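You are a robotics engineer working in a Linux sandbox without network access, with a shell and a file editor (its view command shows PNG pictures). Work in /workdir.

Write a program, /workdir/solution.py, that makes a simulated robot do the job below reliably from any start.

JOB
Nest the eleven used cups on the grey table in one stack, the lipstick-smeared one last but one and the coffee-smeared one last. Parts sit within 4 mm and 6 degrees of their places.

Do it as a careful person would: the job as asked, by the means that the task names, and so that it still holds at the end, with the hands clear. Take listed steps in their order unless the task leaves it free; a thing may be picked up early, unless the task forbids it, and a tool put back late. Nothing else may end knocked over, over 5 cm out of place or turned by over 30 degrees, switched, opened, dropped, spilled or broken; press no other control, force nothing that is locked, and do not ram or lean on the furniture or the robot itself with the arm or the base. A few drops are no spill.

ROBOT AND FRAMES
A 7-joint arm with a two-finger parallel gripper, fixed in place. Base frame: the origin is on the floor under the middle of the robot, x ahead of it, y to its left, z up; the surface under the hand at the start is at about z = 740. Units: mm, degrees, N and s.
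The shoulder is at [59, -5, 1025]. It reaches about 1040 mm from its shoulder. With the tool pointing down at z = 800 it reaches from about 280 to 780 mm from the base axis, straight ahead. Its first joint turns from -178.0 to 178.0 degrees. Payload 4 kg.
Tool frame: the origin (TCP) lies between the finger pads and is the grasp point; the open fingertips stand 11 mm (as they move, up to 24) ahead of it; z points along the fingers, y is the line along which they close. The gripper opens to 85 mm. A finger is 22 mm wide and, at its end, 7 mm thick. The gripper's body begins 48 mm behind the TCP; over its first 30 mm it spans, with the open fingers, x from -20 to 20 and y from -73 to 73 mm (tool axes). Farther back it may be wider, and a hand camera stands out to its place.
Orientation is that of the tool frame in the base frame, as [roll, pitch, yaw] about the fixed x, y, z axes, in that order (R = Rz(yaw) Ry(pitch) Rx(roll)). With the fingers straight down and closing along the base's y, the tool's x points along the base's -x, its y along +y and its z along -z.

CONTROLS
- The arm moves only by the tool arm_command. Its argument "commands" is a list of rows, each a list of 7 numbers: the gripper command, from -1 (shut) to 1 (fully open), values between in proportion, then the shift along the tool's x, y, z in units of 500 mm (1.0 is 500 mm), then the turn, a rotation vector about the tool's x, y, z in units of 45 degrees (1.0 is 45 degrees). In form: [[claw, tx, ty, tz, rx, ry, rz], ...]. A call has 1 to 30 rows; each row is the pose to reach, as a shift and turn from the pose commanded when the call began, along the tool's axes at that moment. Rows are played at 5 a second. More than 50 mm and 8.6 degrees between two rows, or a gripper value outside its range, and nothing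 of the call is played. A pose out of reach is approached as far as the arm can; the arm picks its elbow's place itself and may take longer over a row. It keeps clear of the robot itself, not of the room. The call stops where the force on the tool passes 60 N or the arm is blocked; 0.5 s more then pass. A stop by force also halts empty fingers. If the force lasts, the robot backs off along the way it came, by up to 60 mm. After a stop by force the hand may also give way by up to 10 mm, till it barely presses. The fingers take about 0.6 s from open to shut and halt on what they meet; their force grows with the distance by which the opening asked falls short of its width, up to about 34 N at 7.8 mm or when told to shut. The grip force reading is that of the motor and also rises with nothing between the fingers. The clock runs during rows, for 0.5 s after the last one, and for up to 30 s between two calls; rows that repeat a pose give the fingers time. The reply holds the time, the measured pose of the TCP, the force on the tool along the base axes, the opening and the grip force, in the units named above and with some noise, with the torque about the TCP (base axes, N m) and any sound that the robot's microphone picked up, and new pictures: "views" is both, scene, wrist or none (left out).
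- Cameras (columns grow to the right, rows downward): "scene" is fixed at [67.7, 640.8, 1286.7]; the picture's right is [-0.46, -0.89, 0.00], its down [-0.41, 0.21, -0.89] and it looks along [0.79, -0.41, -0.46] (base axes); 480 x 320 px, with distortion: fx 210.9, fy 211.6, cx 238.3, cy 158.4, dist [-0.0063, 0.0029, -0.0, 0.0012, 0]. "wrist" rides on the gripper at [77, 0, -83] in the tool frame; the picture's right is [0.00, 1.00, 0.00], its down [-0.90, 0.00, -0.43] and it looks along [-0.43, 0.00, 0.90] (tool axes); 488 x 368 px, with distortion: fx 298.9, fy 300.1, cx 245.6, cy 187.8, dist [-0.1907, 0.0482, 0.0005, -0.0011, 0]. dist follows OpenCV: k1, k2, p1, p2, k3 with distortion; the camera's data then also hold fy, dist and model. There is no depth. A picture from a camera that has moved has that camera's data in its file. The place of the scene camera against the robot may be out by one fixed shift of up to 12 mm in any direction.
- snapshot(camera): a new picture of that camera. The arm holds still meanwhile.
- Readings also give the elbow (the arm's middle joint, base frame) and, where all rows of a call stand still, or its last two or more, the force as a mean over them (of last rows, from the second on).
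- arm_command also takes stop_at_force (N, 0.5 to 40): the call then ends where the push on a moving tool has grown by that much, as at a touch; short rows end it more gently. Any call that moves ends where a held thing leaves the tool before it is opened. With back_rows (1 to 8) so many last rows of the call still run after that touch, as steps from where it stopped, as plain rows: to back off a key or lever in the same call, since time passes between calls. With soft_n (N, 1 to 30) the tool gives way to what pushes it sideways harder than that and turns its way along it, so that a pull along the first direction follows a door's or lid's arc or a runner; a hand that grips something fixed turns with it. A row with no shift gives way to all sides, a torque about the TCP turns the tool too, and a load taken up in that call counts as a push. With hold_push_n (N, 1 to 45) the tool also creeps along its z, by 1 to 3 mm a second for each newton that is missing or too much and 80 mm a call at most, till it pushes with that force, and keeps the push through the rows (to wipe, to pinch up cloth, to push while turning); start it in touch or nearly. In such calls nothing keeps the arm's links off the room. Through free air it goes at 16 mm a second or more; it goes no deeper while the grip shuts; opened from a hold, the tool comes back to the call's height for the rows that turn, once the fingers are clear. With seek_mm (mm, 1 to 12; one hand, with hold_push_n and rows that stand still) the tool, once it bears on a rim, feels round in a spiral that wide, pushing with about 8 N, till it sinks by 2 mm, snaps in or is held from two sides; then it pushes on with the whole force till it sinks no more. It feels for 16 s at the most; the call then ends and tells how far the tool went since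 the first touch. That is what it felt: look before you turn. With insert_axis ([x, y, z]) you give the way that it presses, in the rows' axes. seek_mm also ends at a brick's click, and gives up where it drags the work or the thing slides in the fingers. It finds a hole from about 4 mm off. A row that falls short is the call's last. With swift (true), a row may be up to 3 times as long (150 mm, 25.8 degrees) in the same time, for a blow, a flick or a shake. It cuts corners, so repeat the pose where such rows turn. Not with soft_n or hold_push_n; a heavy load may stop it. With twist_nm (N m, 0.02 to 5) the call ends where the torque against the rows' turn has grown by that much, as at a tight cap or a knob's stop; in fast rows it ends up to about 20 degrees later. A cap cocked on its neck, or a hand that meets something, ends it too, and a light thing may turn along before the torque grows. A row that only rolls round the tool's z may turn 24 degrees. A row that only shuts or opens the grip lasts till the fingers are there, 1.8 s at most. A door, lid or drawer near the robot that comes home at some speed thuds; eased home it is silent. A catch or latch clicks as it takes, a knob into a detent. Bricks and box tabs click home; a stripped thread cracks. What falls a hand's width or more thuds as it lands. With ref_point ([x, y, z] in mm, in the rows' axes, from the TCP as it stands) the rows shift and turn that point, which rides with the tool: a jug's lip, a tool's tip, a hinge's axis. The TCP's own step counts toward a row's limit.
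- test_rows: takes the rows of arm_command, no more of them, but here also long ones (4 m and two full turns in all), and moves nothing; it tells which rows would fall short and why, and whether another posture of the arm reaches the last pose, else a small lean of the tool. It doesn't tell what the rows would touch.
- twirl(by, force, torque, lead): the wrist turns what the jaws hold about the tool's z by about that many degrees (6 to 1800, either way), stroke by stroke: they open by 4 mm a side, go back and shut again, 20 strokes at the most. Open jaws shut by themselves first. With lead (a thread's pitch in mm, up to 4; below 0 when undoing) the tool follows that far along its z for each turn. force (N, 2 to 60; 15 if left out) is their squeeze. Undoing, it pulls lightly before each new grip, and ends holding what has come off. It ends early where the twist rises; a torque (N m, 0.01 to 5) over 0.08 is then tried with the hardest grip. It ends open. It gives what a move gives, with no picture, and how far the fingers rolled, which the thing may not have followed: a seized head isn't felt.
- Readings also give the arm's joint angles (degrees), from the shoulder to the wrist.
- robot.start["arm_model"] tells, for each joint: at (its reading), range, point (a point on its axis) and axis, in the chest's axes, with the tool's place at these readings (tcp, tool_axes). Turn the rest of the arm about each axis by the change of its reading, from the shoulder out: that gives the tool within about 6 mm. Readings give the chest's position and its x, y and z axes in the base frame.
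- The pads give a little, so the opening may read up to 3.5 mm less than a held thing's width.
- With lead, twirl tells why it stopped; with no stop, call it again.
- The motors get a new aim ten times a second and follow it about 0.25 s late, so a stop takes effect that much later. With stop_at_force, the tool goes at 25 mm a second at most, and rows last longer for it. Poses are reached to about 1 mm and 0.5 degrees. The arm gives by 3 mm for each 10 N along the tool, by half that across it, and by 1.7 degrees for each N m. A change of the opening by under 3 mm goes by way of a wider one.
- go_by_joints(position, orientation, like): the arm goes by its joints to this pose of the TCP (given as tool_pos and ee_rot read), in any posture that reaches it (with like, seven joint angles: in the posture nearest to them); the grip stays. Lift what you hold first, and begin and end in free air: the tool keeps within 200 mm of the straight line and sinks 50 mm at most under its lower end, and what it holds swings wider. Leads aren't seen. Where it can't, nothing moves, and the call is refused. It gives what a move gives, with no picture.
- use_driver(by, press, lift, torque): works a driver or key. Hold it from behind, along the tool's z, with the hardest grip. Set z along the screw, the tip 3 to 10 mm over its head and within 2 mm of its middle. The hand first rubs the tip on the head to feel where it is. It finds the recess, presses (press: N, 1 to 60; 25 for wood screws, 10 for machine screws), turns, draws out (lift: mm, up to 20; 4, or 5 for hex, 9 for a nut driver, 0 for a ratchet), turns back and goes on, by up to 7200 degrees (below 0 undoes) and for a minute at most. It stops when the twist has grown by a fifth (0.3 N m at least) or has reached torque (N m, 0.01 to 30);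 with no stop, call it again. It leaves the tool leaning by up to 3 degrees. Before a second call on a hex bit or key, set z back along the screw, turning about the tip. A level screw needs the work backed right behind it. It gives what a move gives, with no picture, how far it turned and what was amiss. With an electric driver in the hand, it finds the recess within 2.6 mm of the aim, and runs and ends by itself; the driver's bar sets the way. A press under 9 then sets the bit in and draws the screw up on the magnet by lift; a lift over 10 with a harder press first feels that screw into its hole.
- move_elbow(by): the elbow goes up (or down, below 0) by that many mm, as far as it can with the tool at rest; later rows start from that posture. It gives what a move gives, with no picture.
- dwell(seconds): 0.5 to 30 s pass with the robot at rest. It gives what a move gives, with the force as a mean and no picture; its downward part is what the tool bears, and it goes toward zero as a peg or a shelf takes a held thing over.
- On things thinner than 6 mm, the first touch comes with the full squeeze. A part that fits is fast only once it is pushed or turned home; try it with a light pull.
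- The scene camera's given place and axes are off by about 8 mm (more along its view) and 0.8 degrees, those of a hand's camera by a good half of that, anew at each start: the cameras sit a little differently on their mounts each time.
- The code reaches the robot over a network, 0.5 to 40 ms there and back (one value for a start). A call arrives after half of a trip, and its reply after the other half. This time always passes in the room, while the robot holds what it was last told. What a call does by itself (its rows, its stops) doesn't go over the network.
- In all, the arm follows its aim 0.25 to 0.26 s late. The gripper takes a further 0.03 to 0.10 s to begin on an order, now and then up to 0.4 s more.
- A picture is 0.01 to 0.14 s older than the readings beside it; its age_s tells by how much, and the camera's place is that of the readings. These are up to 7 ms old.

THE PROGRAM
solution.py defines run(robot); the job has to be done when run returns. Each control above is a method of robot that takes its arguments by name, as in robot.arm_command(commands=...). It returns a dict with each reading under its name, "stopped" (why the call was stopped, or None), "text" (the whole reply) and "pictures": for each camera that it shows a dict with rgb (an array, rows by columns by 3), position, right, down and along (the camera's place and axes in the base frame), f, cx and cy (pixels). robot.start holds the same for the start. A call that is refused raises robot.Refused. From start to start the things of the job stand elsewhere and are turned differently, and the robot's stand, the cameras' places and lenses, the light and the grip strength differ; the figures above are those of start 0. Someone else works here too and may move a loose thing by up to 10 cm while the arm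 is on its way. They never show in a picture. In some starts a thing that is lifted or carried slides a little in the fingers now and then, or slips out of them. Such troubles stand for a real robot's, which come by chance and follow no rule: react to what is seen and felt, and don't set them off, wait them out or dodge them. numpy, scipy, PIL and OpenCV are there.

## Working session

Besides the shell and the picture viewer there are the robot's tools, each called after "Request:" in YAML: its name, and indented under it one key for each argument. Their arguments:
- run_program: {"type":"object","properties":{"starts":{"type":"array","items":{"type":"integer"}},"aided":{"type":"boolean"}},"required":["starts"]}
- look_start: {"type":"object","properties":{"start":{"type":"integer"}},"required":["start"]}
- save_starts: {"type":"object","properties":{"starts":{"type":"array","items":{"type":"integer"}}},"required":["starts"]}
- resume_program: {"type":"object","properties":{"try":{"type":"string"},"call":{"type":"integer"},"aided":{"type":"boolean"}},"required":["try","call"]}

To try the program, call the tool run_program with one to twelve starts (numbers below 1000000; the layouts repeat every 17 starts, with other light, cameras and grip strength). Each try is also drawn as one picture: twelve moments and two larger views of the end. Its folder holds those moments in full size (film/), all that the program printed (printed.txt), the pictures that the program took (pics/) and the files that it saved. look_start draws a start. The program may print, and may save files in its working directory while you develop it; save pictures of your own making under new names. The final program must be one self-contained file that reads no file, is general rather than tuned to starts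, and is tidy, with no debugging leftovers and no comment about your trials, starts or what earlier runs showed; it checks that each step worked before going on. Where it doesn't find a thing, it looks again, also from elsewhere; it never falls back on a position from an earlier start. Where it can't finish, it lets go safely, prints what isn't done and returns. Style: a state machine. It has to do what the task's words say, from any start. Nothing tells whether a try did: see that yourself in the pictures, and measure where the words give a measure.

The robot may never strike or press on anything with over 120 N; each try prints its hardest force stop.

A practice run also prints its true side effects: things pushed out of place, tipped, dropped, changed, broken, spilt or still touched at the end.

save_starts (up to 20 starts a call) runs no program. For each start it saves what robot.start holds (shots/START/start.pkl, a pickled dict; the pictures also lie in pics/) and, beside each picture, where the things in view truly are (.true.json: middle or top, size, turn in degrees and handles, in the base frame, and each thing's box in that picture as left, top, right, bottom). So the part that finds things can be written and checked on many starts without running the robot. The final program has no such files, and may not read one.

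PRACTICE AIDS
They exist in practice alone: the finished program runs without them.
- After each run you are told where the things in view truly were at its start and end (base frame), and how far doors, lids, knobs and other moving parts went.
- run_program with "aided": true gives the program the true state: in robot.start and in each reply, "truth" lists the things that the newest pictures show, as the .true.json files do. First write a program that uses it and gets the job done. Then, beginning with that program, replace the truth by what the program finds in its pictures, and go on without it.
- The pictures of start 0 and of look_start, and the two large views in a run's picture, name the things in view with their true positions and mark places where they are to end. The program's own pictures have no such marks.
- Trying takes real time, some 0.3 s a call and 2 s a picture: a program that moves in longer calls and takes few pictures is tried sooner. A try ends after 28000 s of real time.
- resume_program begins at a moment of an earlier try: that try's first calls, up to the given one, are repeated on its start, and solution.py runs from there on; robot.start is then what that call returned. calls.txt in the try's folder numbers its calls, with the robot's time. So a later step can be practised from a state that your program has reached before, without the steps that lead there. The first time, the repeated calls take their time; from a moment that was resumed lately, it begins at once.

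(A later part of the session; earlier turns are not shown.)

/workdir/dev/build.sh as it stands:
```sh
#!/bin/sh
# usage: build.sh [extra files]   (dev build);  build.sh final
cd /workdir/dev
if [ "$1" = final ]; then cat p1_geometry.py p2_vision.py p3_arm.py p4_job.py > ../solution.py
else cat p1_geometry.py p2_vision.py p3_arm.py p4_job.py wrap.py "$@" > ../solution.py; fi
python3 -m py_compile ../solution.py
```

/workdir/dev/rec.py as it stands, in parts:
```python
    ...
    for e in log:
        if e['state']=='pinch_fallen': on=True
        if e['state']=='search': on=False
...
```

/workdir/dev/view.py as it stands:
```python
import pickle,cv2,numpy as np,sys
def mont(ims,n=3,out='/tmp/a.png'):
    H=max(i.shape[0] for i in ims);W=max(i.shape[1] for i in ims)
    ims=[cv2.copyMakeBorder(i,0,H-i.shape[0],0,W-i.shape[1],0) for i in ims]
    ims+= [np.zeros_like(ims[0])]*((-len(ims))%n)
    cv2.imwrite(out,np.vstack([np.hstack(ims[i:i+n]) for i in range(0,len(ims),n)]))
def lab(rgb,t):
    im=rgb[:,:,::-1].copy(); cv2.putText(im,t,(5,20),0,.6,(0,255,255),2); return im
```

```bash
cd /workdir/dev && cat p2_vision.py
```

```text
# ------------------------------------------------------------------------------------ vision

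def sample(image, pixels):
    grid = np.clip(pixels, -1e4, 1e4).astype(np.float32).reshape(len(pixels), -1, 2)
    values = cv2.remap(image, grid, None, cv2.INTER_LINEAR)
    return values.reshape(pixels.shape[:-1] + image.shape[2:])


class Picture:
    """A picture with its camera's model. mount is a shift and a turn that correct the camera's place."""

    def __init__(self, data, mount=np.zeros(6)):
        self.data = data
        self.rgb = np.asarray(data["rgb"], np.float32)
        self.white = self.rgb.min(axis=2)
        self.red = self.rgb @ np.float32([1, -2, 1])
        self.free = np.ones_like(self.white)
        self.place(mount)

    def place(self, mount):
        axes = np.column_stack([self.data[name] for name in ("right", "down", "along")])
        self.eye = np.asarray(self.data["position"]) + axes @ mount[:3]
        self.axes = axes @ turn(mount[3:], 1)
        self.lens = np.array([[self.data["f"], 0, self.data["cx"]],
                              [0, self.data.get("fy", self.data["f"]), self.data["cy"]], [0, 0, 1]])
        self.dist = np.asarray(self.data.get("dist", np.zeros(5)), float)

    def project(self, points):
        local = (points - self.eye) @ self.axes
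        x, y = (local[..., i] / np.maximum(local[..., 2], 1) for i in (0, 1))
        k1, k2, p1, p2, k3 = self.dist
        r2 = x * x + y * y
        gain = 1 + r2 * (k1 + r2 * (k2 + r2 * k3))
        bent = np.stack([x * gain + 2 * p1 * x * y + p2 * (r2 + 2 * x * x),
                         y * gain + 2 * p2 * x * y + p1 * (r2 + 2 * y * y)], axis=-1)
        return bent * np.diag(self.lens)[:2] + self.lens[:2, 2]

    def on_plane(self, pixels, z):
        """Where the rays of these pixels meet a level plane; rays that miss it are left out."""
        flat = cv2.undistortPoints(np.float64(pixels).reshape(-1, 1, 2), self.lens, self.dist)[:, 0]
        rays = np.column_stack([flat, np.ones(len(flat))]) @ self.axes.T
        rays = rays[rays[:, 2] < -0.1]
        return self.eye + rays * ((z - self.eye[2]) / rays[:, 2:])

    def hide(self, points):
        """Leave the hull of these points out of what is measured."""
        hull = cv2.convexHull(np.int32(np.clip(self.project(points), -5e3, 5e3)))
        cv2.fillPoly(self.free, [hull], 0)
        cv2.polylines(self.free, [hull], True, 0, 5)

    def hide_hand(self, pose, opening):
        half = opening / 2
        for x, y, front in ((11, half + 11, 24), (14, half + 17, -13), (17, half + 33, -24), (18, 65, -36)):
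            self.hide(pose.at(list(product((-x, x), (-y, y), (-48, front)))))

    def red_points(self, z):
        """The cup-red pixels, put on a level plane."""
        rows, columns = np.nonzero(self.red_mask())
        return self.on_plane(np.column_stack([columns, rows]), z) if len(rows) else np.zeros((0, 3))

    def red_mask(self):
        share = cv2.GaussianBlur(self.red, (0, 0), 1) / (self.rgb.sum(axis=2) + 60)
        return (share > 0.12) & (self.free > 0)


def rim_candidates(picture, z):
    """Middles of bright rings as large as a cup's rim, with the picture put on a level plane."""
    cell = 1.5
    span = np.arange(-1, 1, cell / np.clip(1.25 * (picture.eye[2] - z), 200, 480))
    span = span * cell / (span[1] - span[0])
    ahead = picture.axes[:, 2]
    middle = picture.eye + ahead * (z - picture.eye[2]) / min(ahead[2], -0.5)
    x, y = np.meshgrid(middle[0] + span, middle[1] + span)
    pixels = picture.project(np.dstack([x, y, np.full_like(x, z)]))
    flat = cv2.GaussianBlur(sample(picture.white, pixels), (0, 0), 0.6)
    seen = cv2.erode(sample(picture.free, pixels), np.ones((7, 7)))

    def moved(image, by):
        return cv2.warpAffine(image, np.float32([[1, 0, -by[0]], [0, 1, -by[1]]]), image.shape[::-1])

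    radii = RIM_RADIUS / cell + np.array([-1.5, 0, 1.5])
    votes = np.zeros((len(radii),) + flat.shape, np.float32)
    count = np.zeros_like(flat)
    directions = circle(UP, 36)[:18]
    for direction in directions:
        flanks = moved(flat, 2.6 * direction), moved(flat, -2.6 * direction)
        ridge = np.minimum(flat - (flanks[0] + flanks[1]) / 2, 12 + 2 * (flat - np.maximum(*flanks)))
        ridge = np.clip(ridge / 20, 0, 1) * seen
        for way in (direction, -direction):
            count += moved(seen, radii[1] * way)
            for vote, radius in zip(votes, radii):
                vote += moved(ridge, radius * way)
    score = votes.max(axis=0) / np.maximum(count, 1.5 * len(directions))
    peaks = (score > 0.42) & (score == cv2.dilate(score, np.ones((25, 25))))
    return [np.array([x[i, j], y[i, j], z]) for i, j in zip(*np.nonzero(peaks))]


def model_edges(picture, cup, with_wall):
    """The cup's edges that face the camera: points, directions along them, and for the edges of its
    red paint a point on the red side. The rim's points come first; their count is given too."""
    around = circle(cup.axis, 60)
    eye = picture.eye - cup.rim
    height = eye @ cup.axis
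    towards = eye - height * cup.axis

    def facing(outward):
        return (outward @ towards - TAPER * height - WALL_RADIUS) / np.linalg.norm(eye)

    shown = around if height > 0 else around[facing(around) > 0]
    points, along = [cup.rim + RIM_RADIUS * shown], [np.cross(cup.axis, shown)]
    inside = [np.tile(cup.rim, (len(shown), 1))]
    limit = (WALL_RADIUS + TAPER * height) / max(np.linalg.norm(towards), 1e-6)
    if with_wall and abs(limit) < 0.9:
        front = around[::2][facing(around[::2]) > 0.06]
        for depth, way in BAND_EDGES:
            points.append(cup.wall(depth, front))
            along.append(np.cross(cup.axis, front))
            inside.append(cup.wall(depth + 2 * way, front))
        depths = np.array([16, 22, 28, 34, 57, 64, 71, 78, 85])
        for side in (-1, 1):
            outward = turn(cup.axis, side * np.degrees(np.arccos(limit))) @ unit(towards)
            points.append(cup.wall(depths, outward))
            along.append(np.tile(cup.axis + TAPER * outward, (len(depths), 1)))
            inside.append(cup.wall(depths, unit(towards)))
    return np.vstack(points), np.vstack(along), np.vstack(inside), len(shown)


def match_edges(picture, cup, with_wall, reach):
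    """Search across each visible edge of the model, reach mm either way, for the edge in the picture."""
    points, along, inside, rim_count = model_edges(picture, cup, with_wall)
    if not len(points):
        return None
    pixels = picture.project(points)
    along = unit(picture.project(points + 0.5 * along) - pixels)
    across = along[:, ::-1] * [1, -1]
    across *= np.where(((picture.project(inside) - pixels) * across).sum(axis=1) < 0, -1, 1)[:, None]
    scale = picture.lens[0, 0] / np.linalg.norm(points - picture.eye, axis=1)
    kernel = np.arange(-12, 13) * 0.25
    offsets = np.arange(-reach - 3, reach + 3.1, 0.25)
    line = pixels[:, None] + (across * scale[:, None])[:, None] * offsets[:, None]
    strips = [line + (along * scale[:, None] * s)[:, None] for s in (-1, 0, 1)]
    bar = (abs(kernel) <= 1.25) / 11 - (abs(kernel) >= 1.75) / 12
    step = np.sign(kernel) * np.exp(-kernel ** 2 / 2)
    on_rim = np.arange(len(points)) < rim_count
    ridge, edge = (cv2.filter2D(sum(sample(image, strip) for strip in strips) / 3, -1,
                                np.float32(weights[None]))[:, 12:-12]
                   for image, weights in ((picture.white, bar), (picture.red, step / abs(step).sum())))
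    response = np.where(on_rim[:, None], ridge, edge)
    best = np.argmax(response * (1 - 0.3 * (offsets[12:-12] / reach) ** 2), axis=1)
    rows = np.arange(len(points))
    from_rim = np.linalg.norm(pixels[:, None] - pixels[None, on_rim], axis=2).min(axis=1, initial=1e4)
    visible = (sample(picture.free, line[:, ::4]).min(axis=1) > 0.99) & (on_rim | (from_rim > 5 * scale))
    found = (response[rows, best] > 9) & (best > 0) & (best < response.shape[1] - 1)
    weights = across / scale[:, None]
    return (points[visible], line[rows, best + 12][visible], weights[visible], found[visible],
            on_rim[visible])


@dataclass
class Fit:
    """A cup fitted to a picture, with the number of edge points in view and of those that agree."""
    cup: Shape
    rim_seen: int = 0
    rim_hits: int = 0
    wall_seen: int = 0
    wall_hits: int = 0

    @property
    def hits(self):
        return self.rim_hits + self.wall_hits

    @property
    def support(self):
        return self.hits / max(self.rim_seen + self.wall_seen, 1)


SLIDES, RISES, FLOATS, ROLLS = (0, 1), (0, 1, 2), (0, 1, 2, 3, 4, 5), (0, 1, 5)


def fit_cup(picture, cup, freedom, with_wall=False, reaches=(5, 3, 2)):
    """Move the model onto the picture's edges. freedom lists the shifts and turns that it may make."""
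    freedom = list(freedom)
    for reach in reaches + (None,):
        matched = match_edges(picture, cup, with_wall, reach or 2)
        if matched is None:
            return Fit(cup)
        points, targets, weights, found, on_rim = matched
        if found.sum() < 8:
            return Fit(cup, rim_seen=on_rim.sum(), wall_seen=(~on_rim).sum())

        def misses(moved):
            return ((picture.project(moved) - targets) * weights).sum(axis=1)

        error = misses(points)
        if reach is None:
            hit = found & (abs(error) < 0.9)
            return Fit(cup, on_rim.sum(), hit[on_rim].sum(), (~on_rim).sum(), hit[~on_rim].sum())
        motions = list(np.eye(3)) + [np.radians(np.cross(axis, points - cup.rim)) for axis in np.eye(3)]
        slopes = np.column_stack([(misses(points + 0.1 * motions[i]) - error) / 0.1 for i in freedom])
        change = np.zeros(6)
        for spread in (1.0, 0.4, 0.2, 0.2):
            trust = found / (1 + ((error + slopes @ change[freedom]) / (spread * reach)) ** 2)
            normal = slopes.T @ (slopes * trust[:, None]) + 0.02 * np.eye(len(freedom))
            change[freedom] = -np.linalg.solve(normal, slopes.T @ (trust * error))
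        cup = Shape(cup.rim + change[:3], turn(change[3:], 1) @ cup.axis)


def measure_rim(picture, rim, freedom=RISES, least=30):
    """The rim of the standing cup that is expected here, or None if it is not there."""
    fit = fit_cup(picture, Shape(np.asarray(rim, float), UP), freedom)
    return fit.cup.rim if fit.rim_hits >= max(least, 0.7 * fit.rim_seen) else None


def find_rims(picture, z):
    """The rims of all standing cups whose height is near z."""
    rims = []
    for candidate in rim_candidates(picture, z):
        rim = measure_rim(picture, candidate)
        if rim is not None and all(gap(rim, other) > 30 for other in rims):
            rims.append(rim)
    return rims


def measure_fallen(picture, guesses):
    """The cup that lies or leans about as one of the guesses has it; or None."""
    rough = max((fit_cup(picture, cup, ROLLS, True, (12, 9, 6, 4, 3, 2)) for cup in guesses), key=lambda fit: fit.hits)
    free = fit_cup(picture, rough.cup, FLOATS, True, (6, 4, 3, 2, 2))
    fit = free if free.wall_hits > rough.wall_hits + 3 or angle_between(rough.cup.axis, UP) < 80 else rough
    tipped = 20 < angle_between(fit.cup.axis, UP) < 120 and fit.cup.outline()[:, 2].min() > TABLE_Z - 10
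    return fit.cup if tipped and fit.wall_hits >= max(30, 0.75 * fit.wall_seen) else None


def find_fallen(picture):
    """The cups that lie or lean: patches of red that have a cup's size and edges."""
    z = TABLE_Z + RIM_RADIUS
    scale = picture.lens[0, 0] / (picture.eye[2] - z)
    disc = cv2.getStructuringElement(cv2.MORPH_ELLIPSE, (int(20 * scale) | 1,) * 2)
    patches = cv2.morphologyEx(np.uint8(picture.red_mask()), cv2.MORPH_CLOSE, disc)
    _, _, stats, centres = cv2.connectedComponentsWithStats(patches)
    large = stats[1:, cv2.CC_STAT_AREA] > 1500 * scale ** 2
    middles = picture.on_plane(centres[1:][large], z) if large.any() else []
    turns = list(product(range(0, 360, 15), (LYING_SLOPE, 25, 40, 55)))
    cups = [measure_fallen(picture, [Shape.fallen(middle, *angles) for angles in turns]) for middle in middles]
    return [cup for cup in cups if cup is not None]


def find_held(picture, pose, expected):
    """The cup in the fingers, in the tool's frame. It may have slid or swung from where it was."""
    side = np.sign(expected.rim[1])

    def fitted(cup, reaches=(8, 6, 4, 3, 2)):
        return fit_cup(picture, cup.in_base(pose), FLOATS, True, reaches)

    def merit(fit):
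        """Many edges agree, the rim passes between the pads, and the cup leans as they would hold it."""
        cup = fit.cup.in_tool(pose)
        rim = cup.rim + RIM_RADIUS * circle(cup.axis, 72)
        pinched = np.any((abs(rim - [0, 0, 6]) < [16, 5, 24]).all(axis=1))
        swung, lean = np.degrees(np.arcsin(cup.axis[:2] * [1, side]))
        return pinched * (fit.hits * fit.support - 1.5 * max(0, pinch_lean(swung) - 1 - lean))

    best = fitted(expected, (5, 4, 3, 2))
    if best.support < 0.85 or merit(best) < 42:
        fits = [best, fitted(expected)]
        for slide, swung, sag in product((0, 9, 18), range(-60, 61, 10), (0, 8)):
            R = turn([0, 1, 0], swung) @ turn([1, 0, 0], side * (pinch_lean(swung) + sag))
            rim = np.array([0, 0, TIP_AHEAD - PINCH_DEPTH + slide]) + R @ [0, side * (RIM_RADIUS - 1), 0]
            fits.append(fitted(Shape(rim, -R[:, 2])))
        best = max(fits, key=merit)
    return best.cup.in_tool(pose) if best.support > 0.6 and merit(best) > 18 else None


def smears(picture, rim):
    """How pink the inside is just under the rim, and how dark and brown lower down."""
    depths = np.arange(2.0, 20.0, 2.0)[:, None]
    wall = Shape(rim, UP).wall(depths, 0.987 * circle(UP, 120)[None])
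    red, green, blue = np.moveaxis(np.log(sample(picture.rgb, picture.project(wall)) + 5), 2, 0)

    def strongest_patch(values):
        smooth = gaussian_filter1d(values.mean(axis=0), 2.2, mode="wrap")
        return (smooth - (np.roll(smooth, 10) + np.roll(smooth, -10)) / 2).max()

    return strongest_patch((red + blue - 2 * green)[:4]), strongest_patch(-(green + blue)[1:] / 2)


def calibrate(sightings, mount):
    """The hand camera's mount under which all sightings of each cup agree, at a standing cup's height.

    A sighting is a picture and a rim's middle in its camera's axes.
    """
    def places(trial):
        for picture in {id(picture): picture for picture, _ in sightings}.values():
            picture.place(trial)
        return np.array([picture.eye + picture.axes @ local for picture, local in sightings])

    first = places(mount)
    same = gap(first[:, None], first[None]) < 35
    noise = np.array([np.linalg.norm(local) for _, local in sightings])[:, None] * [0.002, 0.002, 0.005]
    share = same / noise[:, 0] ** 2
    share /= share.sum(axis=1, keepdims=True)

    def residuals(trial):
        rims = places(trial)
        wanted = share @ rims
        wanted[:, 2] = RIM_Z
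        return np.r_[((rims - wanted) / noise).ravel(), trial / [5, 5, 12, 0.5, 0.5, 0.5]]

    mount = least_squares(residuals, mount, loss="soft_l1").x
    places(mount)
    return mount
```

```bash
cd /workdir/dev && cat p3_arm.py; cat h_tip.py; cat wrap.py
```

```text
# --------------------------------------------------------------------------------------- arm

class Arm:
    """Moves the tool, works the fingers and takes pictures."""

    def __init__(self, robot):
        self.robot = robot
        self.reading = robot.start
        self.grip = FULL_OPENING
        self.mount = np.zeros(6)
        points = robot.start["arm_model"]["point"]
        self.shoulder = np.array(robot.start["chest position"]) + [points[0][0], points[0][1], points[1][2]]

    @property
    def pose(self):
        R = Rotation.from_euler("xyz", self.reading["ee_rot"], degrees=True).as_matrix()
        return Pose(np.array(self.reading["tool_pos"], float), R)

    @property
    def opening(self):
        return self.reading["opening"]

    @property
    def holds(self):
        return self.opening > EMPTY_OPENING and self.reading["grip_force"] > LEAST_GRIP

    def wrist(self, pose):
        return pose.at([0, 0, -WRIST_TO_TCP]) - self.shoulder

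    def yaw(self, pose):
        """The hand's yaw, counted so that going between two of them never passes the last joint's stop."""
        plane = azimuth(self.wrist(pose))
        return plane + wrap(pose.angles()[0] - plane)

    def reaches(self, pose):
        """Whether the arm gets to the pose with its elbow up and no joint near a stop."""
        wrist = self.wrist(pose)
        span = np.linalg.norm(wrist)
        if not WRIST_REACH[0] < span < WRIST_REACH[1] or np.hypot(*wrist[:2]) < 170:
            return False
        hinge = unit(np.cross(UP, wrist))
        corner = np.arccos((span ** 2 + FOREARM ** 2 - UPPER_ARM ** 2) / (2 * span * FOREARM))
        forearm = turn(hinge, np.degrees(corner)) @ unit(wrist)
        return (WRIST_BEND[0] < angle_between(forearm, pose.R[:, 2]) < WRIST_BEND[1]
                and np.cross(hinge, forearm) @ pose.R[:, 2] > -0.2
                and abs(self.yaw(pose) - azimuth(wrist)) < MAX_ROLL)

    def path(self, goal, speed, pivot, arc=False):
        """Poses, a row apart, that ease from here to the goal."""
        start = self.pose
        ends = np.array([start.at(pivot), goal.at(pivot)]) - self.shoulder
        yaws = np.array([self.yaw(start), self.yaw(goal)])
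        leans = np.array([start.angles()[1], goal.angles()[1]])
        radii, bearings = gap(ends, np.zeros(3)), np.array([azimuth(end) for end in ends])

        def pose_at(progress):
            eased = (progress + progress ** 2 * (3 - 2 * progress)) / 2
            mix = np.array([1 - eased, eased])
            place = mix @ ends
            if arc:
                place = heading(mix @ bearings) * (mix @ radii) + place[2] * UP
            pose = Pose.from_angles(self.shoulder + place, mix @ yaws, mix @ leans)
            return pose.shifted(-pose.R @ pivot)

        probes = [pose_at(progress) for progress in np.linspace(0, 1, 11)]
        rows = max(max(np.linalg.norm(b.p - a.p) / (speed / 5), a.turn_to(b) / 8) for a, b in pairwise(probes))
        count = int(10 * rows) + 2
        return [pose_at(row / count) for row in range(1, count + 1)]

    def move(self, goal, speed=180, pivot=np.zeros(3), arc=False, guard=None, grip=None):
        """Go to a pose and come to rest; pivot is the point of the tool that goes straight.

        With guard, a touch of that force ends the move. Tells whether the tool got there.
        """
        self.grip = self.grip if grip is None else grip
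        options = {} if guard is None else {"stop_at_force": guard}
        for _ in range(8):
            start = self.pose
            poses = self.path(goal, speed, pivot, arc) + [goal] * 2
            self.play([(start.R.T @ (pose.p - start.p), start.R.T @ pose.R) for pose in poses[:26]], **options)
            if self.reading["stopped"] or len(poses) <= 26:
                break
        return not self.reading["stopped"] and np.linalg.norm(self.pose.p - goal.p) < 8 and self.pose.turn_to(goal) < 3

    def play(self, steps, **options):
        claw = 2 * self.grip / FULL_OPENING - 1
        rows = [np.r_[claw, shift / 500, Rotation.from_matrix(R).as_rotvec(degrees=True) / 45].tolist()
                for shift, R in steps]
        self.reading = self.robot.arm_command(commands=rows, **options)

    def set_grip(self, opening):
        self.grip = opening
        self.play([(np.zeros(3), np.eye(3))])

    def let_go(self):
        self.set_grip(min(self.grip + LOOK_OPENING, FULL_OPENING))

    def take_posture(self, goal):
        """Go to a pose with the elbow straight above the line from shoulder to wrist."""
        plane = azimuth(self.wrist(goal))
        angles = Rotation.from_matrix(goal.R).as_euler("xyz", degrees=True)
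        like = [plane, 15, 0, 75, 0, 85, self.yaw(goal) - plane]
        try:
            self.reading = self.robot.go_by_joints(position=goal.p.tolist(), orientation=angles.tolist(),
                                                   like=[float(angle) for angle in like])
        except self.robot.Refused:
            return False
        return not self.reading["stopped"]

    def look(self):
        picture = Picture(self.robot.snapshot(camera="wrist")["pictures"]["wrist"], self.mount)
        picture.hide_hand(self.pose, self.opening)
        return picture



def _hook(job,spy):
    rng=np.random.default_rng(int(abs(spy.start['tool_pos'][0]*10+spy.start['force'][0]*1000+spy.start['force'][1]*77)))
    k=int(rng.integers(5,11)); approach=job.approach; done=[]
    def pushing():
        if done or job.aside or job.stack.count<k: return approach()
        arm=job.arm; c=job.target.rim
        for _ in range(300):
            b=rng.uniform(0,360); h=heading(b); end=c+75*h
            others=job.rims(but_at=c)
            toward_robot=(c-np.mean(job.sites,axis=0))@h
            if min(gap(others,c+d*h).min() for d in(60,120))>75 and gap(others,c-55*h).min()>60 and min(gap(job.sites,c-55*h).min(),999)<75 and gap(job.sites,c+110*h).min()<55:
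                yaw=azimuth(c-arm.shoulder)
                pose=Pose.from_angles(c-h*62+UP*8,yaw,np.zeros(3))
                if arm.reaches(pose) and arm.reaches(job.above(pose)) and arm.reaches(pose.shifted(h*115)) and min(job.crowding(pose.shifted(h*d),10,c) for d in (0,))<150 and clearance(pose.shifted(h*115),10,others)>5: break
        else: return approach()
        done.append(1)
        print('HOOK pushes cup',job.stack.count,'at',c.round(),'towards',round(b),'roll',round(wrap(b-azimuth(c-arm.shoulder))),_)
        job.travel(job.above(pose)); arm.move(pose,speed=80,grip=3); arm.move(pose.shifted(h*100),speed=60); job.rise(); arm.set_grip(LOOK_OPENING)
        job.piles.remove(job.target)
        return job.lose('HOOK pushed',c)
    pushing.__name__='approach'
    job.approach=pushing


# ---- development wrapper
import pickle as _pk, os as _os
class _Spy:
    def __init__(s, r): s.r=r; s.start=r.start; s.Refused=r.Refused; s.log=[]; s.last=r.start; s.state=''; s.n=0
    def __getattr__(s, name):
        def call(**kw):
            rep=getattr(s.r,name)(**kw); s.n+=1
            if 'tool_pos' in rep: s.last=rep
            e=dict(n=s.n,call=name,state=s.state,kw={k:v for k,v in kw.items() if k!='commands'},rows=len(kw.get('commands',[])),read={k:v for k,v in s.last.items() if k not in('pictures','truth','arm_model')},truth=rep.get('truth'),mount=s.job.arm.mount.copy())
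            for c,p in (rep.get('pictures') or {}).items():
                p=dict(p); p['png']=cv2.imencode('.png',p.pop('rgb'))[1]; e['pic']=p; e['cam']=c
            s.log.append(e)
            return rep
        return call
def run(robot):
    spy=_Spy(robot); job=Job(spy); spy.job=job
    if '_hook' in globals(): _hook(job,spy)
    state=_first(job) if '_first' in globals() else job.prepare
    trace=[]
    try:
        while state is not None:
            spy.state=state.__name__
            trace.append((spy.n,spy.state,[(p.rim.copy(),p.count,p.pink,p.brown,p is job.stack) for p in job.piles],None if job.held is None else (job.held.rim,job.held.axis),job.grasp if isinstance(job.grasp,tuple) else (0,0,0,0)))
            state=state()
    finally:
        _pk.dump(dict(log=spy.log,trace=trace),open('log.pkl','wb'))
```

```bash
cd /workdir/dev && head -c 29000 p4_job.py
```

```text
# --------------------------------------------------------------------------------------- job

@dataclass(eq=False)
class Pile:
    """One standing cup, or several in each other. rim and the smears are those of the top one."""
    rim: np.ndarray
    count: int = 1
    pink: float = 0.0
    brown: float = 0.0
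    examined: bool = False

    def settle(self, rim):
        """Take on a measured rim, whose height tells how many cups there are."""
        self.count = max(1, 1 + round((rim[2] - RIM_Z) / PITCH))
        self.rim = np.r_[rim[:2], RIM_Z + PITCH * (self.count - 1)]


class Job:
    """The state machine. Each state is a method that returns the next one."""

    def __init__(self, robot):
        self.arm = Arm(robot)
        self.scene = Picture(robot.start["pictures"]["scene"])
        self.piles = []          # all standing cups, the stack among them
        self.fallen = []         # the cups that lie or lean
        self.sites = []          # places where a cup has stood: table with nothing else on it
        self.views = []          # the looks that are left in the search under way
        self.sightings = []      # what the camera is calibrated from; None once that is done
        self.stack = None
        self.stack_seen = False  # from higher up, since the cup in hand was lifted
        self.levels = {}         # the smears seen on top of the stack at each of its heights
        self.target = None       # the cup that is being fetched
        self.aside = False       # whether it is only to be stood on a free site
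        self.grasp = None        # how it is to be taken
        self.held = None         # its shape in the tool's frame, while it is in the fingers
        self.yaw = None          # of the hand, as the cup is put in
        self.setbacks = Counter()
        self.problem = None

    def run(self):
        state = self.prepare
        while state is not None:
            try:
                state = state()
            except self.arm.robot.Refused as refusal:
                state = self.report if self.problem else self.fail(f"A call was refused: {refusal}")

    def fail(self, problem):
        self.problem = problem
        return self.withdraw

    def setback(self, what, state, patience=12):
        """Go on with that state, unless the same thing has gone wrong too often."""
        self.setbacks[what] += 1
        if self.setbacks[what] > patience:
            return self.fail(what)
        print(what)
        return state

    # ---- what is known

    def loose(self):
        return [pile for pile in self.piles if pile is not self.stack]

    def rims(self, but_at=None):
        """The tops of what stands on the table. A fallen cup counts as two low ones side by side."""
        lying = [cup.middle() + by * cup.axis + UP * RIM_RADIUS for cup in self.fallen for by in (-25, 25)]
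        return [pile.rim for pile in self.piles if but_at is None or gap(pile.rim, but_at) > 30] + lying

    def missing(self):
        return CUP_COUNT - sum(pile.count for pile in self.piles) - len(self.fallen)

    def ceiling(self):
        """The height above which the hand may travel."""
        return max([CLUTTER_Z] + [rim[2] for rim in self.rims()]) + 15

    def carry_floor(self):
        """The height above which a cup may be carried: lower among the cups' first places than elsewhere."""
        strayed = self.aside or any(gap(self.sites[:CUP_COUNT], pile.rim).min() > 30
                                    for pile in (self.target, self.stack))
        return max([CLUTTER_Z if strayed else RIM_Z] + [rim[2] for rim in self.rims()]) + 26

    def crowding(self, pose, opening, place):
        """The cost of having the hand here, at work on that place: for being near other cups, and for low
        parts that stick out, beyond the cups' sites and the arm's way to them, to where other things may stand."""
        room = min(clearance(pose, opening, self.rims(but_at=place)), hand_bottom(pose, opening) - TABLE_Z)
        centres, radii = hand_balls(pose, opening)
        sites = np.array(self.sites)
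        inward = unit((self.arm.shoulder - sites) * [1, 1, 0])
        clear = np.vstack([sites + by * inward for by in (0, 70, 140)])
        outside = gap(centres[:, None], clear[None]).min(axis=1) + radii - 70
        low = np.where(centres[:, 2] - radii < CLUTTER_Z, 1.0, 0.1)
        return 12 * max(0, 15 - room) + 1000 * (room < 2) + np.maximum(outside, 0) @ low

    # ---- moving about

    def bottom(self, pose):
        """The lowest point of the hand and of what it holds."""
        cup = np.inf if self.held is None else self.held.in_base(pose).outline()[:, 2].min()
        return min(cup, hand_bottom(pose, max(self.arm.grip, LOOK_OPENING)))

    def above(self, pose, floor=None):
        return pose.shifted(UP * ((floor or self.ceiling()) - self.bottom(pose)))

    def rise(self, floor=None):
        """Go straight up until the hand and what it holds are above everything."""
        goal = self.above(self.arm.pose, floor)
        if goal.p[2] > self.arm.pose.p[2] + 5:
            self.arm.move(goal, speed=100)

    def travel(self, pose):
        """Go to a pose above everything; if the arm falls short, go by way of its plain posture."""
        self.rise()
        if self.held is not None:
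            return self.arm.move(pose)
        if abs(self.arm.reading["joint angles"][2]) < 50 and self.arm.move(pose, arc=True, grip=LOOK_OPENING):
            return True
        self.straighten(pose)
        return self.arm.move(pose, arc=True, grip=LOOK_OPENING)

    def straighten(self, pose):
        """Take the arm's plain posture, high up, on the way to this pose."""
        self.rise(self.ceiling() + 95)
        plane = azimuth(self.arm.wrist(pose))
        self.arm.take_posture(self.high_pose(plane, np.clip(self.arm.yaw(pose) - plane, -MAX_ROLL, MAX_ROLL)))

    def high_pose(self, plane, roll):
        place = self.arm.shoulder + 450 * heading(plane)
        return Pose.from_angles(np.r_[place[:2], TABLE_Z + 400], plane + roll, np.zeros(3))

    # ---- looking

    def viewpoint(self, point, distance, roll):
        """A tool pose from which the camera looks down on a point, clear of the fingers in the picture."""
        inward = heading(azimuth(self.arm.shoulder - point))
        plane = azimuth(-inward)
        wanted = self.arm.yaw(self.arm.pose) if roll is None else plane + roll
        for slope in (0, 8, -8, 16, -16, 24, 32, 40):
            tip = turn(np.cross(UP, inward), slope)
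            options = []
            for yaw in plane + np.arange(-120, 121, 15):
                R = tip @ Pose.from_angles(point, yaw, [0, 12, 0]).R
                pose = Pose(point + tip @ UP * distance - R @ CAMERA_AT, R)
                pose = pose.shifted(UP * max(0, self.ceiling() - self.bottom(pose)))
                if self.arm.reaches(pose):
                    options.append((abs(yaw - wanted), pose))
            if options:
                return cheapest(options)
        return None

    def look_at(self, point, distance, roll=None):
        pose = self.viewpoint(point, distance, roll)
        if pose is not None:
            self.travel(pose)
        picture = self.arm.look()
        if self.held is not None:
            picture.hide(self.held.in_base(self.arm.pose).outline())
        return picture

    def sweep(self):
        """Looks from high up along an arc round the robot, first where the scene picture has the most red."""
        red = self.scene.red_points(TABLE_Z + CUP_HEIGHT / 2)
        points = [np.r_[(self.arm.shoulder + 530 * heading(plane))[:2], RIM_Z] for plane in range(-120, 121, 20)]
        points.sort(key=lambda point: -np.sum(gap(red, point) < 250))
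        return [(point, 370, roll) for roll in (90, -90) for point in points]

    def note_rims(self, picture):
        """Bring the list of standing cups up to date with a picture."""
        rims = []
        for z in {RIM_Z, self.stack.rim[2] if self.stack else RIM_Z}:
            for rim in find_rims(picture, z):
                if (RIM_Z - 25 < rim[2] < RIM_Z + 100 and gap(rim, self.arm.shoulder) < 950
                        and all(gap(rim, other) > 30 for other in rims)):
                    rims.append(rim)
        for pile in list(self.piles):
            if all(gap(pile.rim, rim) > 30 for rim in rims):
                fit = fit_cup(picture, Shape(pile.rim, UP), SLIDES)
                if fit.rim_seen > 54 and fit.support < 0.4:
                    self.piles.remove(pile)
        for rim in rims:
            if all(gap(rim, pile.rim) > 30 for pile in self.piles):
                self.piles = [pile for pile in self.piles if gap(rim, pile.rim) > 70] + [Pile(rim)]
        self.note_sightings(picture, rims)

    def note_fallen(self, picture):
        """Add the cups that a picture shows lying or leaning."""
        for pile in self.piles:
            picture.hide(np.vstack([Shape(np.r_[pile.rim[:2], z], UP).outline() for z in (RIM_Z, pile.rim[2])]))
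        for cup in find_fallen(picture):
            self.fallen = [other for other in self.fallen if gap(cup.middle(), other.middle()) > 50] + [cup]

    def note_sightings(self, picture, rims):
        if self.sightings is not None:
            self.sightings += [(picture, (rim - picture.eye) @ picture.axes) for rim in rims]

    def look_into(self, pile, roll=None):
        """Look straight into a pile for its smears. Gives the sighting of its rim, or None if it is gone."""
        picture = self.look_at(np.r_[pile.rim[:2], max(pile.rim[2], RIM_Z)], 165, roll)
        for rise in (0, 14, -14, 28):
            rims = find_rims(picture, pile.rim[2] + rise)
            near = [rim for rim in rims if gap(rim, pile.rim) < 30 and rim[2] > RIM_Z - 25]
            if near:
                self.note_sightings(picture, rims)
                pile.pink, pile.brown = smears(picture, near[0])
                pile.examined = True
                pile.settle(near[0])
                return picture, (near[0] - picture.eye) @ picture.axes
        self.piles.remove(pile)
        return None

    def plan_search(self, clue):
        """Plan to look around the place where a cup was lost, and then over the whole table."""
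        self.views = [(np.r_[clue[:2], RIM_Z], 300, roll) for roll in (None, 90, -90, 0)] + self.sweep()

    def lose(self, what, clue):
        """A cup is not where it should be. It may have gone into one of the piles near by."""
        self.plan_search(clue)
        for pile in self.piles:
            pile.examined &= bool(gap(pile.rim, clue) > 85)
        return self.setback(what, self.search)

    def measure_held(self):
        """Look at the cup in the fingers. Gives the picture with the cup hidden, or None if it is not seen."""
        for lift in (0, 30):
            if lift:
                self.arm.move(self.arm.pose.shifted(UP * lift))
            if not self.arm.holds:
                break
            picture = self.arm.look()
            held = find_held(picture, self.arm.pose, self.held)
            if held is not None:
                self.held = held
                picture.hide(held.in_base(self.arm.pose).outline())
                return picture
        return None

    # ---- taking and placing

    def plan_pinch(self, cup, slants):
        """The best way to pinch a cup: in reach, clear of the other cups, from the side of free table."""
        others = np.array(self.rims(but_at=cup.rim))
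        sites = np.array([site for site in self.sites if gap(site, cup.rim) > 50])
        options = []
        for grasp in product(circle(cup.axis, 24), (1, -1), slants):
            outward, _, slant = grasp
            pose = pinch_pose(cup, *grasp)
            if self.arm.reaches(pose) and self.arm.reaches(self.above(pose)):
                behind = cup.rim + 90 * outward
                cost = (6 * angle_between(pose.R[:, 2], -UP) + 2 * abs(slant)
                        + self.crowding(pose, LOOK_OPENING, cup.rim)
                        + gap(sites, behind).min() + max(0, 90 - gap(others, behind).min())
                        + 0.1 * abs(self.arm.yaw(pose) - self.arm.yaw(self.arm.pose)))
                options.append((cost, grasp))
        return cheapest(options)

    def plan_clasp(self, cup):
        """The best pose for taking a fallen cup across its body."""
        options = []
        for slant, tip in product((18, 10, 2), (0, 10, -10, 20, -20, 30, -30)):
            pose = clasp_pose(cup, slant, tip)
            if self.arm.reaches(pose) and self.arm.reaches(self.above(pose)):
                options.append((self.crowding(pose, FULL_OPENING, None) + 2 * abs(tip) - 6 * slant, pose))
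        return cheapest(options)

    def shut_on(self, cup, opening=0):
        """Shut the fingers on the cup. Gives the state to go on with."""
        self.arm.set_grip(opening)
        if not self.arm.holds:
            self.arm.let_go()
            return self.lose("The fingers shut on nothing.", cup.rim)
        self.held = cup.in_tool(self.arm.pose)
        self.stack_seen = False
        return self.lift

    def seat(self):
        return self.stack.rim + UP * (PITCH + 2)

    def resting(self, rim, yaw):
        """The tool pose with the held cup upright and its rim here, or as near as the fingertips allow."""
        R = Pose.from_angles(np.zeros(3), yaw, np.zeros(3)).R @ swing(self.held.axis, -UP)
        pose = Pose(rim - R @ self.held.rim, R)
        tips = pose.at(list(product((-11, 11), (-10, 10), [TIP_AHEAD])))
        under = max((pile.rim[2] for pile in self.piles if gap(pile.rim, rim) < 30), default=TABLE_Z)
        return pose.shifted(UP * max(0, under + BEAD + 3 - tips[:, 2].min()))

    def hovering(self, rim, yaw):
        return self.above(self.resting(rim, yaw), self.carry_floor())

    def plan_placing(self, rims):
        """Of these places for the held cup's rim, the one where the hand fits best, and its yaw there."""
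        start = self.arm.pose
        options = []
        for rim, yaw in product(rims, self.arm.yaw(start) + np.arange(-180, 180, 10)):
            pose, over = self.resting(rim, yaw), self.hovering(rim, yaw)
            if self.arm.reaches(pose) and self.arm.reaches(over):
                way = self.arm.path(over, 1000, self.held.middle())[2::3]
                cost = (self.crowding(pose, self.arm.grip + LOOK_OPENING, rim) + 0.2 * gap(rim, start.p)
                        + 0.5 * abs(self.arm.yaw(pose) - self.arm.yaw(start))
                        + 150 * (not all(map(self.arm.reaches, way))))
                options.append((cost, (rim, yaw)))
        return cheapest(options) or (None, None)

    def bring_over(self, rim, yaw):
        self.rise(self.carry_floor() - 5)
        return self.arm.move(self.hovering(rim, yaw), speed=120, pivot=self.held.middle())

    def stand_on_table(self):
        """Stand the held cup on a free site, or else lower it where it is; let it go and back off."""
        self.aside = True
        rim, yaw = self.plan_placing([np.r_[site[:2], RIM_Z + 1] for site in self.sites
                                      if all(gap(site, pile.rim) > 88 for pile in self.piles)
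                                      and all(gap(site, cup.rim) > 190 for cup in self.fallen)])
        if rim is not None and self.bring_over(rim, yaw) and self.arm.grip == 0 and self.measure_held():
            self.bring_over(rim, yaw)
        if self.arm.holds:
            self.arm.move(self.above(self.arm.pose, TABLE_Z + 1), guard=2.5)
        self.arm.let_go()
        place = self.held.in_base(self.arm.pose).middle()
        self.held = None
        self.arm.move(self.arm.pose.backed(55), guard=4)
        self.straighten(self.arm.pose)
        return place

    # ---- states: finding the cups

    def prepare(self):
        self.arm.move(self.arm.pose.shifted(UP * max(0, TABLE_Z + 380 - self.arm.pose.p[2])), grip=LOOK_OPENING)
        self.views = self.sweep()
        self.arm.take_posture(self.high_pose(azimuth(self.views[0][0] - self.arm.shoulder), 90))
        return self.survey

    def survey(self):
        """Look over the table from high up until all cups are accounted for."""
        for view in self.views[:len(self.views) // 2]:
            self.views.pop(0)
            self.note_rims(self.look_at(*view))
            if self.missing() <= 0:
                break
        if not self.sightings:
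            return self.fail("No cup is found.")
        self.arm.mount = calibrate(self.sightings, self.arm.mount)
        return self.inspect

    def inspect(self):
        """Look into each cup that is new, for its exact place and its smears."""
        fresh = sorted((pile for pile in self.piles if not pile.examined),
                       key=lambda pile: azimuth(pile.rim - self.arm.shoulder))
        if fresh and gap(fresh[-1].rim, self.arm.pose.p) < gap(fresh[0].rim, self.arm.pose.p):
            fresh.reverse()
        rolls = np.linspace(100, -100, len(fresh)) if len(fresh) > 3 else [None] * 3
        seen = [(pile, self.look_into(pile, roll)) for pile, roll in zip(fresh, rolls)]
        if self.sightings:
            self.arm.mount = calibrate(self.sightings, self.arm.mount)
            self.sightings = None
        for pile, sighting in seen:
            if sighting is not None:
                picture, local = sighting
                pile.settle(picture.eye + picture.axes @ local)
                self.sites.append(pile.rim)
        return self.choose

    def search(self):
        """Take the next look for the cups that are missing."""
        if not self.views:
            return self.fail(f"{self.missing()} of the cups cannot be found on the table.")
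        picture = self.look_at(*self.views.pop(0))
        self.note_rims(picture)
        self.note_fallen(picture)
        return self.inspect

    def choose(self):
        """Pick the stack's first cup if there is none yet, and the cup to go in next."""
        if self.missing() > 0:
            return self.search
        tallest = max(self.piles, key=lambda pile: pile.count)
        if tallest.count > 1:
            self.stack = tallest
            self.levels[tallest.count] = tallest.pink, tallest.brown
        loose = self.loose()
        coffee = max(loose, key=lambda pile: pile.brown, default=None)
        lipstick = max((pile for pile in loose if pile is not coffee), key=lambda pile: pile.pink, default=None)
        plain = [pile for pile in loose if pile not in (coffee, lipstick)]
        self.aside = bool(self.fallen and not plain)
        if self.aside:
            return self.reach_for_fallen
        if not loose:
            return self.withdraw
        if self.stack in self.piles:
            self.target = min(plain, key=lambda pile: gap(pile.rim, self.stack.rim), default=lipstick or coffee)
            return self.approach
        if not self.fallen and (coffee.brown < LEAST_BROWN or lipstick.pink < LEAST_PINK):
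            for pile in loose:
                pile.examined = False
            return self.setback("The two smeared cups are not told from the others.", self.inspect, patience=2)
        self.stack = max(plain, key=self.shelter)
        return self.choose

    def shelter(self, pile):
        """How well a cup suits as the stack's foot: deep among the others, and in easy reach."""
        hull = cv2.convexHull(np.float32([rim[:2] for rim in self.rims()]))
        depth = cv2.pointPolygonTest(hull, tuple(map(float, pile.rim[:2])), True)
        return depth - 2 * max(0, abs(gap(pile.rim, self.arm.shoulder) - 480) - 140)

    # ---- states: one cup into the stack

    def approach(self):
        """Bring the fingertips just over the cup's rim and see that the cup is still there."""
        self.grasp = self.plan_pinch(Shape(self.target.rim, UP), SLANTS)
        if self.grasp is None:
            return self.fail("A cup stands out of reach.")
        pose = pinch_pose(Shape(self.target.rim, UP), *self.grasp)
        if not (self.travel(self.above(pose)) and self.arm.move(self.above(pose, RIM_Z + 10), guard=3)):
            return self.setback("The hand did not get over the cup.", self.approach, patience=5)
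        rim = measure_rim(self.arm.look(), self.target.rim, SLIDES, least=15)
        if rim is None:
            self.piles.remove(self.target)
            return self.lose("The cup is not where it was.", self.target.rim)
        self.target.rim = rim
        return self.pinch

    def pinch(self):
        """Lower the fingers astride the rim and shut them."""
        cup = Shape(self.target.rim, UP)
        arrived = self.arm.move(pinch_pose(cup, *self.grasp), guard=3)
        rim = measure_rim(self.arm.look(), cup.rim, SLIDES, least=15) if arrived else None
        self.piles.remove(self.target)
        if rim is None or gap(rim, cup.rim) > 5:
            return self.lose("The cup is not between the fingers.", cup.rim)
        return self.shut_on(cup)

    def lift(self):
        """Lift the cup above the others, drawing it in if it is at the end of the arm's reach."""
        goal = self.above(self.arm.pose, self.carry_floor())
        inward = heading(azimuth(self.arm.shoulder - goal.p))
        goals = (goal.shifted(inward * by) for by in range(0, 80, 5))
        self.arm.move(next(filter(self.arm.reaches, goals), goal), speed=80)
        if self.aside and self.arm.holds:
            return self.put_down
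        return self.carry if self.measure_held() else self.unsure

    def carry(self):
        """Bring the cup upright over the stack."""
        _, self.yaw = self.plan_placing([self.seat()])
        if self.yaw is None:
            return self.setback("The cup cannot go into the stack as it is held.", self.put_down, patience=4)
        self.bring_over(self.seat(), self.yaw)
        return self.aim

    def aim(self):
        """See that the cup hangs true, and that the stack is under it."""
        picture = self.measure_held()
        if picture is None:
            return self.unsure
        cup = self.held.in_base(self.arm.pose)
        if gap(cup.middle(), self.stack.rim) > 4 or angle_between(cup.axis, UP) > 3:
            return self.setback("The cup does not hang true over the stack.", self.carry, patience=30)
        rim = measure_rim(picture, self.stack.rim, SLIDES, least=14)
        if self.stack_seen or (rim is not None and gap(rim, self.stack.rim) < 4):
            return self.insert
        return self.find_stack

    def find_stack(self):
        """The stack is hidden by the cup in hand or has been moved: look for it from higher up."""
        others = self.rims(but_at=self.stack.rim)
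        for roll in (None, 90, 0, -90):
            picture = self.look_at(self.stack.rim, 280, roll)
            if not self.arm.holds:
                return self.unsure
            rims = [measure_rim(picture, np.r_[rim[:2], self.stack.rim[2]], SLIDES)
                    for rim in find_rims(picture, self.stack.rim[2])
                    if gap(rim, self.stack.rim) < 150 and all(gap(rim, other) > 40 for other in others)]
            if len(rims) == 1 and rims[0] is not None:
                self.stack.rim = rims[0]
                self.stack_seen = True
                return self.carry
        self.stack.examined = False
        return self.setback("The stack is not seen.", self.put_down, patience=4)

    def insert(self):
        """Lower the cup into the stack, and let it go if the stack is seen to hide its lower part."""
        self.stack_seen = False
        goal = self.resting(self.seat(), self.yaw)
        self.arm.move(self.hovering(self.seat(), self.yaw), pivot=self.held.middle())
        if self.arm.holds:
            self.arm.move(goal, guard=2.5)
        if not self.arm.holds:
            return self.unsure
        fit = fit_cup(self.arm.look(), self.held.in_base(self.arm.pose), FLOATS, True, reaches=())
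        if self.arm.pose.p[2] > goal.p[2] + 15 or fit.wall_hits > 0.55 * fit.wall_seen:
            return self.setback("The cup did not go into the stack.", self.carry, patience=6)
        self.arm.set_grip(RELEASE_OPENING)
        self.held = None
        self.stack.settle(self.stack.rim + UP * PITCH * self.target.count)
        return self.check

    def check(self):
        """See that the stack has grown by the cup, and that the cup sits fully in it."""
        count = self.stack.count
        self.plan_search(self.stack.rim)
        self.look_into(self.stack)
        if self.stack.count <= count:
            return self.choose
        self.rise()
        self.stack.settle(self.stack.rim - UP * PITCH * (self.stack.count - count))
        return self.setback("The cup sits too high in the stack.", self.press, patience=5)

    # ---- states: when things go wrong, and the end

    def reach_for_fallen(self):
        """Look closely at a fallen cup and plan to pinch it, or to clasp it if its mouth is out of reach.

        A cup that stands in the way is first put elsewhere.
        """
        known = self.fallen.pop()
        cup = measure_fallen(self.look_at(known.middle(), 280), [known])
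        if cup is None:
            return self.lose("The fallen cup is not where it was.", known.middle())
        pinch = self.plan_pinch(cup, STEEP_SLANTS)
        if pinch is not None:
            self.grasp = pinch_pose(cup, *pinch), LOOK_OPENING, 0
        else:
            self.grasp = self.plan_clasp(cup), FULL_OPENING, CLASP_OPENING
        self.fallen.append(cup)
        pose, opening, _ = self.grasp
        if pose is None:
            return self.fail("A fallen cup lies out of reach.")
        for pile in self.loose():
            if min(clearance(pose.backed(by), opening, [pile.rim]) for by in (0, 35)) < 12:
                self.target = pile
                return self.setback("A cup stands in the way of the fallen one.", self.approach, patience=4)
        return self.take_fallen

    def take_fallen(self):
        """Come down near the fallen cup, go in along the fingers and shut them."""
        cup = self.fallen.pop()
        pose, opening, shut = self.grasp
        near = pose.backed(35)
        if (self.travel(self.above(near)) and self.arm.move(near, guard=3, grip=opening)
                and self.arm.move(pose, guard=3)):
            return self.shut_on(cup, shut)
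        self.arm.move(self.arm.pose.backed(35), guard=4)
        return self.lose("The fingers did not get to the fallen cup.", cup.middle())

    def press(self):
        """Push the top cup home, with a fingertip on either side of its rim."""
        place, now = self.stack.rim + UP * 12, self.arm.yaw(self.arm.pose)
        poses = [Pose.from_angles(place, now + by, np.zeros(3)) for by in range(-180, 180, 15)]
        pose = min(poses, key=lambda pose: self.crowding(pose, PRESS_OPENING, place) + 1e4 * (not self.arm.reaches(pose)))
        if self.arm.move(pose.shifted(UP * 90), grip=PRESS_OPENING):
            self.arm.move(pose, guard=4)
        return self.check

    def unsure(self):
        """The cup is not seen in the fingers: it has slipped out, or it hangs in a way that is not known."""
        if self.arm.holds:
            return self.setback("The cup is not made out in the fingers.", self.put_down, patience=4)
        self.arm.let_go()
        clue = self.held.in_base(self.arm.pose).middle()
        self.held = None
        return self.lose("The cup slipped out of the fingers.", clue)

    def put_down(self):
        """Stand the cup on the table, to start on it afresh."""
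        self.plan_search(self.stand_on_table())
        return self.search

    def withdraw(self):
        """Leave nothing in the fingers, and take the hand up and away."""
        if self.held is not None:
            self.stand_on_table()
        self.rise(self.ceiling() + 80)
        if self.sites:
            far = max(self.sites, key=lambda site: gap(site, self.arm.pose.p))
            self.travel(self.high_pose(azimuth(far - self.arm.shoulder), 0))
        return self.report

    def report(self):
        nested = self.stack.count if self.stack in self.piles else 0
        pink, brown = self.levels.get(CUP_COUNT - 1, (0, 0))[0], self.levels.get(CUP_COUNT, (0, 0))[1]
        if self.problem:
            print(f"Not done: {nested} of the {CUP_COUNT} cups are in the stack. {self.problem}")
        elif pink < LEAST_PINK or brown < LEAST_BROWN:
            print("Not done: the cups are nested, but the smears are not seen on the last two.")
        else:
            print("The cups are nested in one stack, the lipstick one last but one and the coffee one last.")


def run(robot):
    Job(robot).run()
```

```bash
cd /workdir/dev && tail -c +29001 p4_job.py
```

```text
(no output)
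```

```bash
cd /workdir/dev && sed -i 's/pinch_fallen/take_fallen/g' rec.py && cat rec.py && cat an.py && grep -n WGT p*.py; ./build.sh h_tip.py && echo built
```

```text
from an import *
ims=[]
for run in sorted(glob.glob(f'/workdir/runs/{sys.argv[1]}*')):
    run=run.split('/')[-1]; log,tr=load(run); print(run); on=False
    for e in log:
        if e['state']=='take_fallen': on=True
        if e['state']=='search': on=False
        r=e['read']
        if on:
            tl=[(t['centre'],t['tilt']) for t in (e['truth'] or []) if t['tilt']>3]
            if e['call']=='snapshot' or r['stopped']: print(' ',e['n'],e['state'][:8],e['call'][:4],np.round(r['tool_pos']).astype(int),np.round(r['joint angles']).astype(int),r['opening'],(r['stopped'] or '')[:40],tl)
            if 'pic' in e: ims.append(lab(rgb_of(e),f"{run[4:]} {e['n']} {e['state']}"))
if ims: mont([cv2.resize(i,None,fx=.7,fy=.7,interpolation=cv2.INTER_AREA) for i in ims[:24]],6)
import pickle,sys,glob
exec(open('/workdir/dev/p1_geometry.py').read()+open('/workdir/dev/p2_vision.py').read())
from view import *
def load(run):
    d=pickle.load(open(f'/workdir/runs/{run}/log.pkl','rb')); return d['log'],d['trace']
def pose_of(e): return Pose(np.array(e['read']['tool_pos'],float),Rotation.from_euler('xyz',e['read']['ee_rot'],degrees=True).as_matrix())
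def rgb_of(e): return cv2.imdecode(e['pic']['png'],1)
def pic_of(e,mount=None):
    p=Picture(dict(e['pic'],rgb=rgb_of(e)),e['mount'] if mount is None else mount)
    if e['cam']=='wrist': p.hide_hand(pose_of(e),e['read']['opening'])
    return p
def events(run):
    log,tr=load(run); out=[]; k=0; prev=None
    for n,st,piles,held,g in tr:
        if st=='lift': k+=1; prev=held
        elif held is not None and prev is not None:
            d=np.linalg.norm(held[0]-prev[0]); a=angle_between(held[1],prev[1])
            if d>7 or a>4: out.append(f'#{k} call{n} before {st}: drim={(held[0]-prev[0]).round()} ang={a:.0f} slant={g[2]}')
            prev=held
        if st in('dropped','unsure','search','give_up','find_stack','put_down','press','right'): out.append(f'#{k} call{n} {st}')
    stops=[(e['n'],e['state'],e['read']['stopped'][8:50]) for e in log if e['call']!='snapshot' and e['read']['stopped']]
    print(run,'mount',log[-1]['mount'].round(1),out,stops)
if __name__=='__main__':
    for r in sorted(glob.glob(f'/workdir/runs/{sys.argv[1]}*')): events(r.split('/')[-1])
built
```

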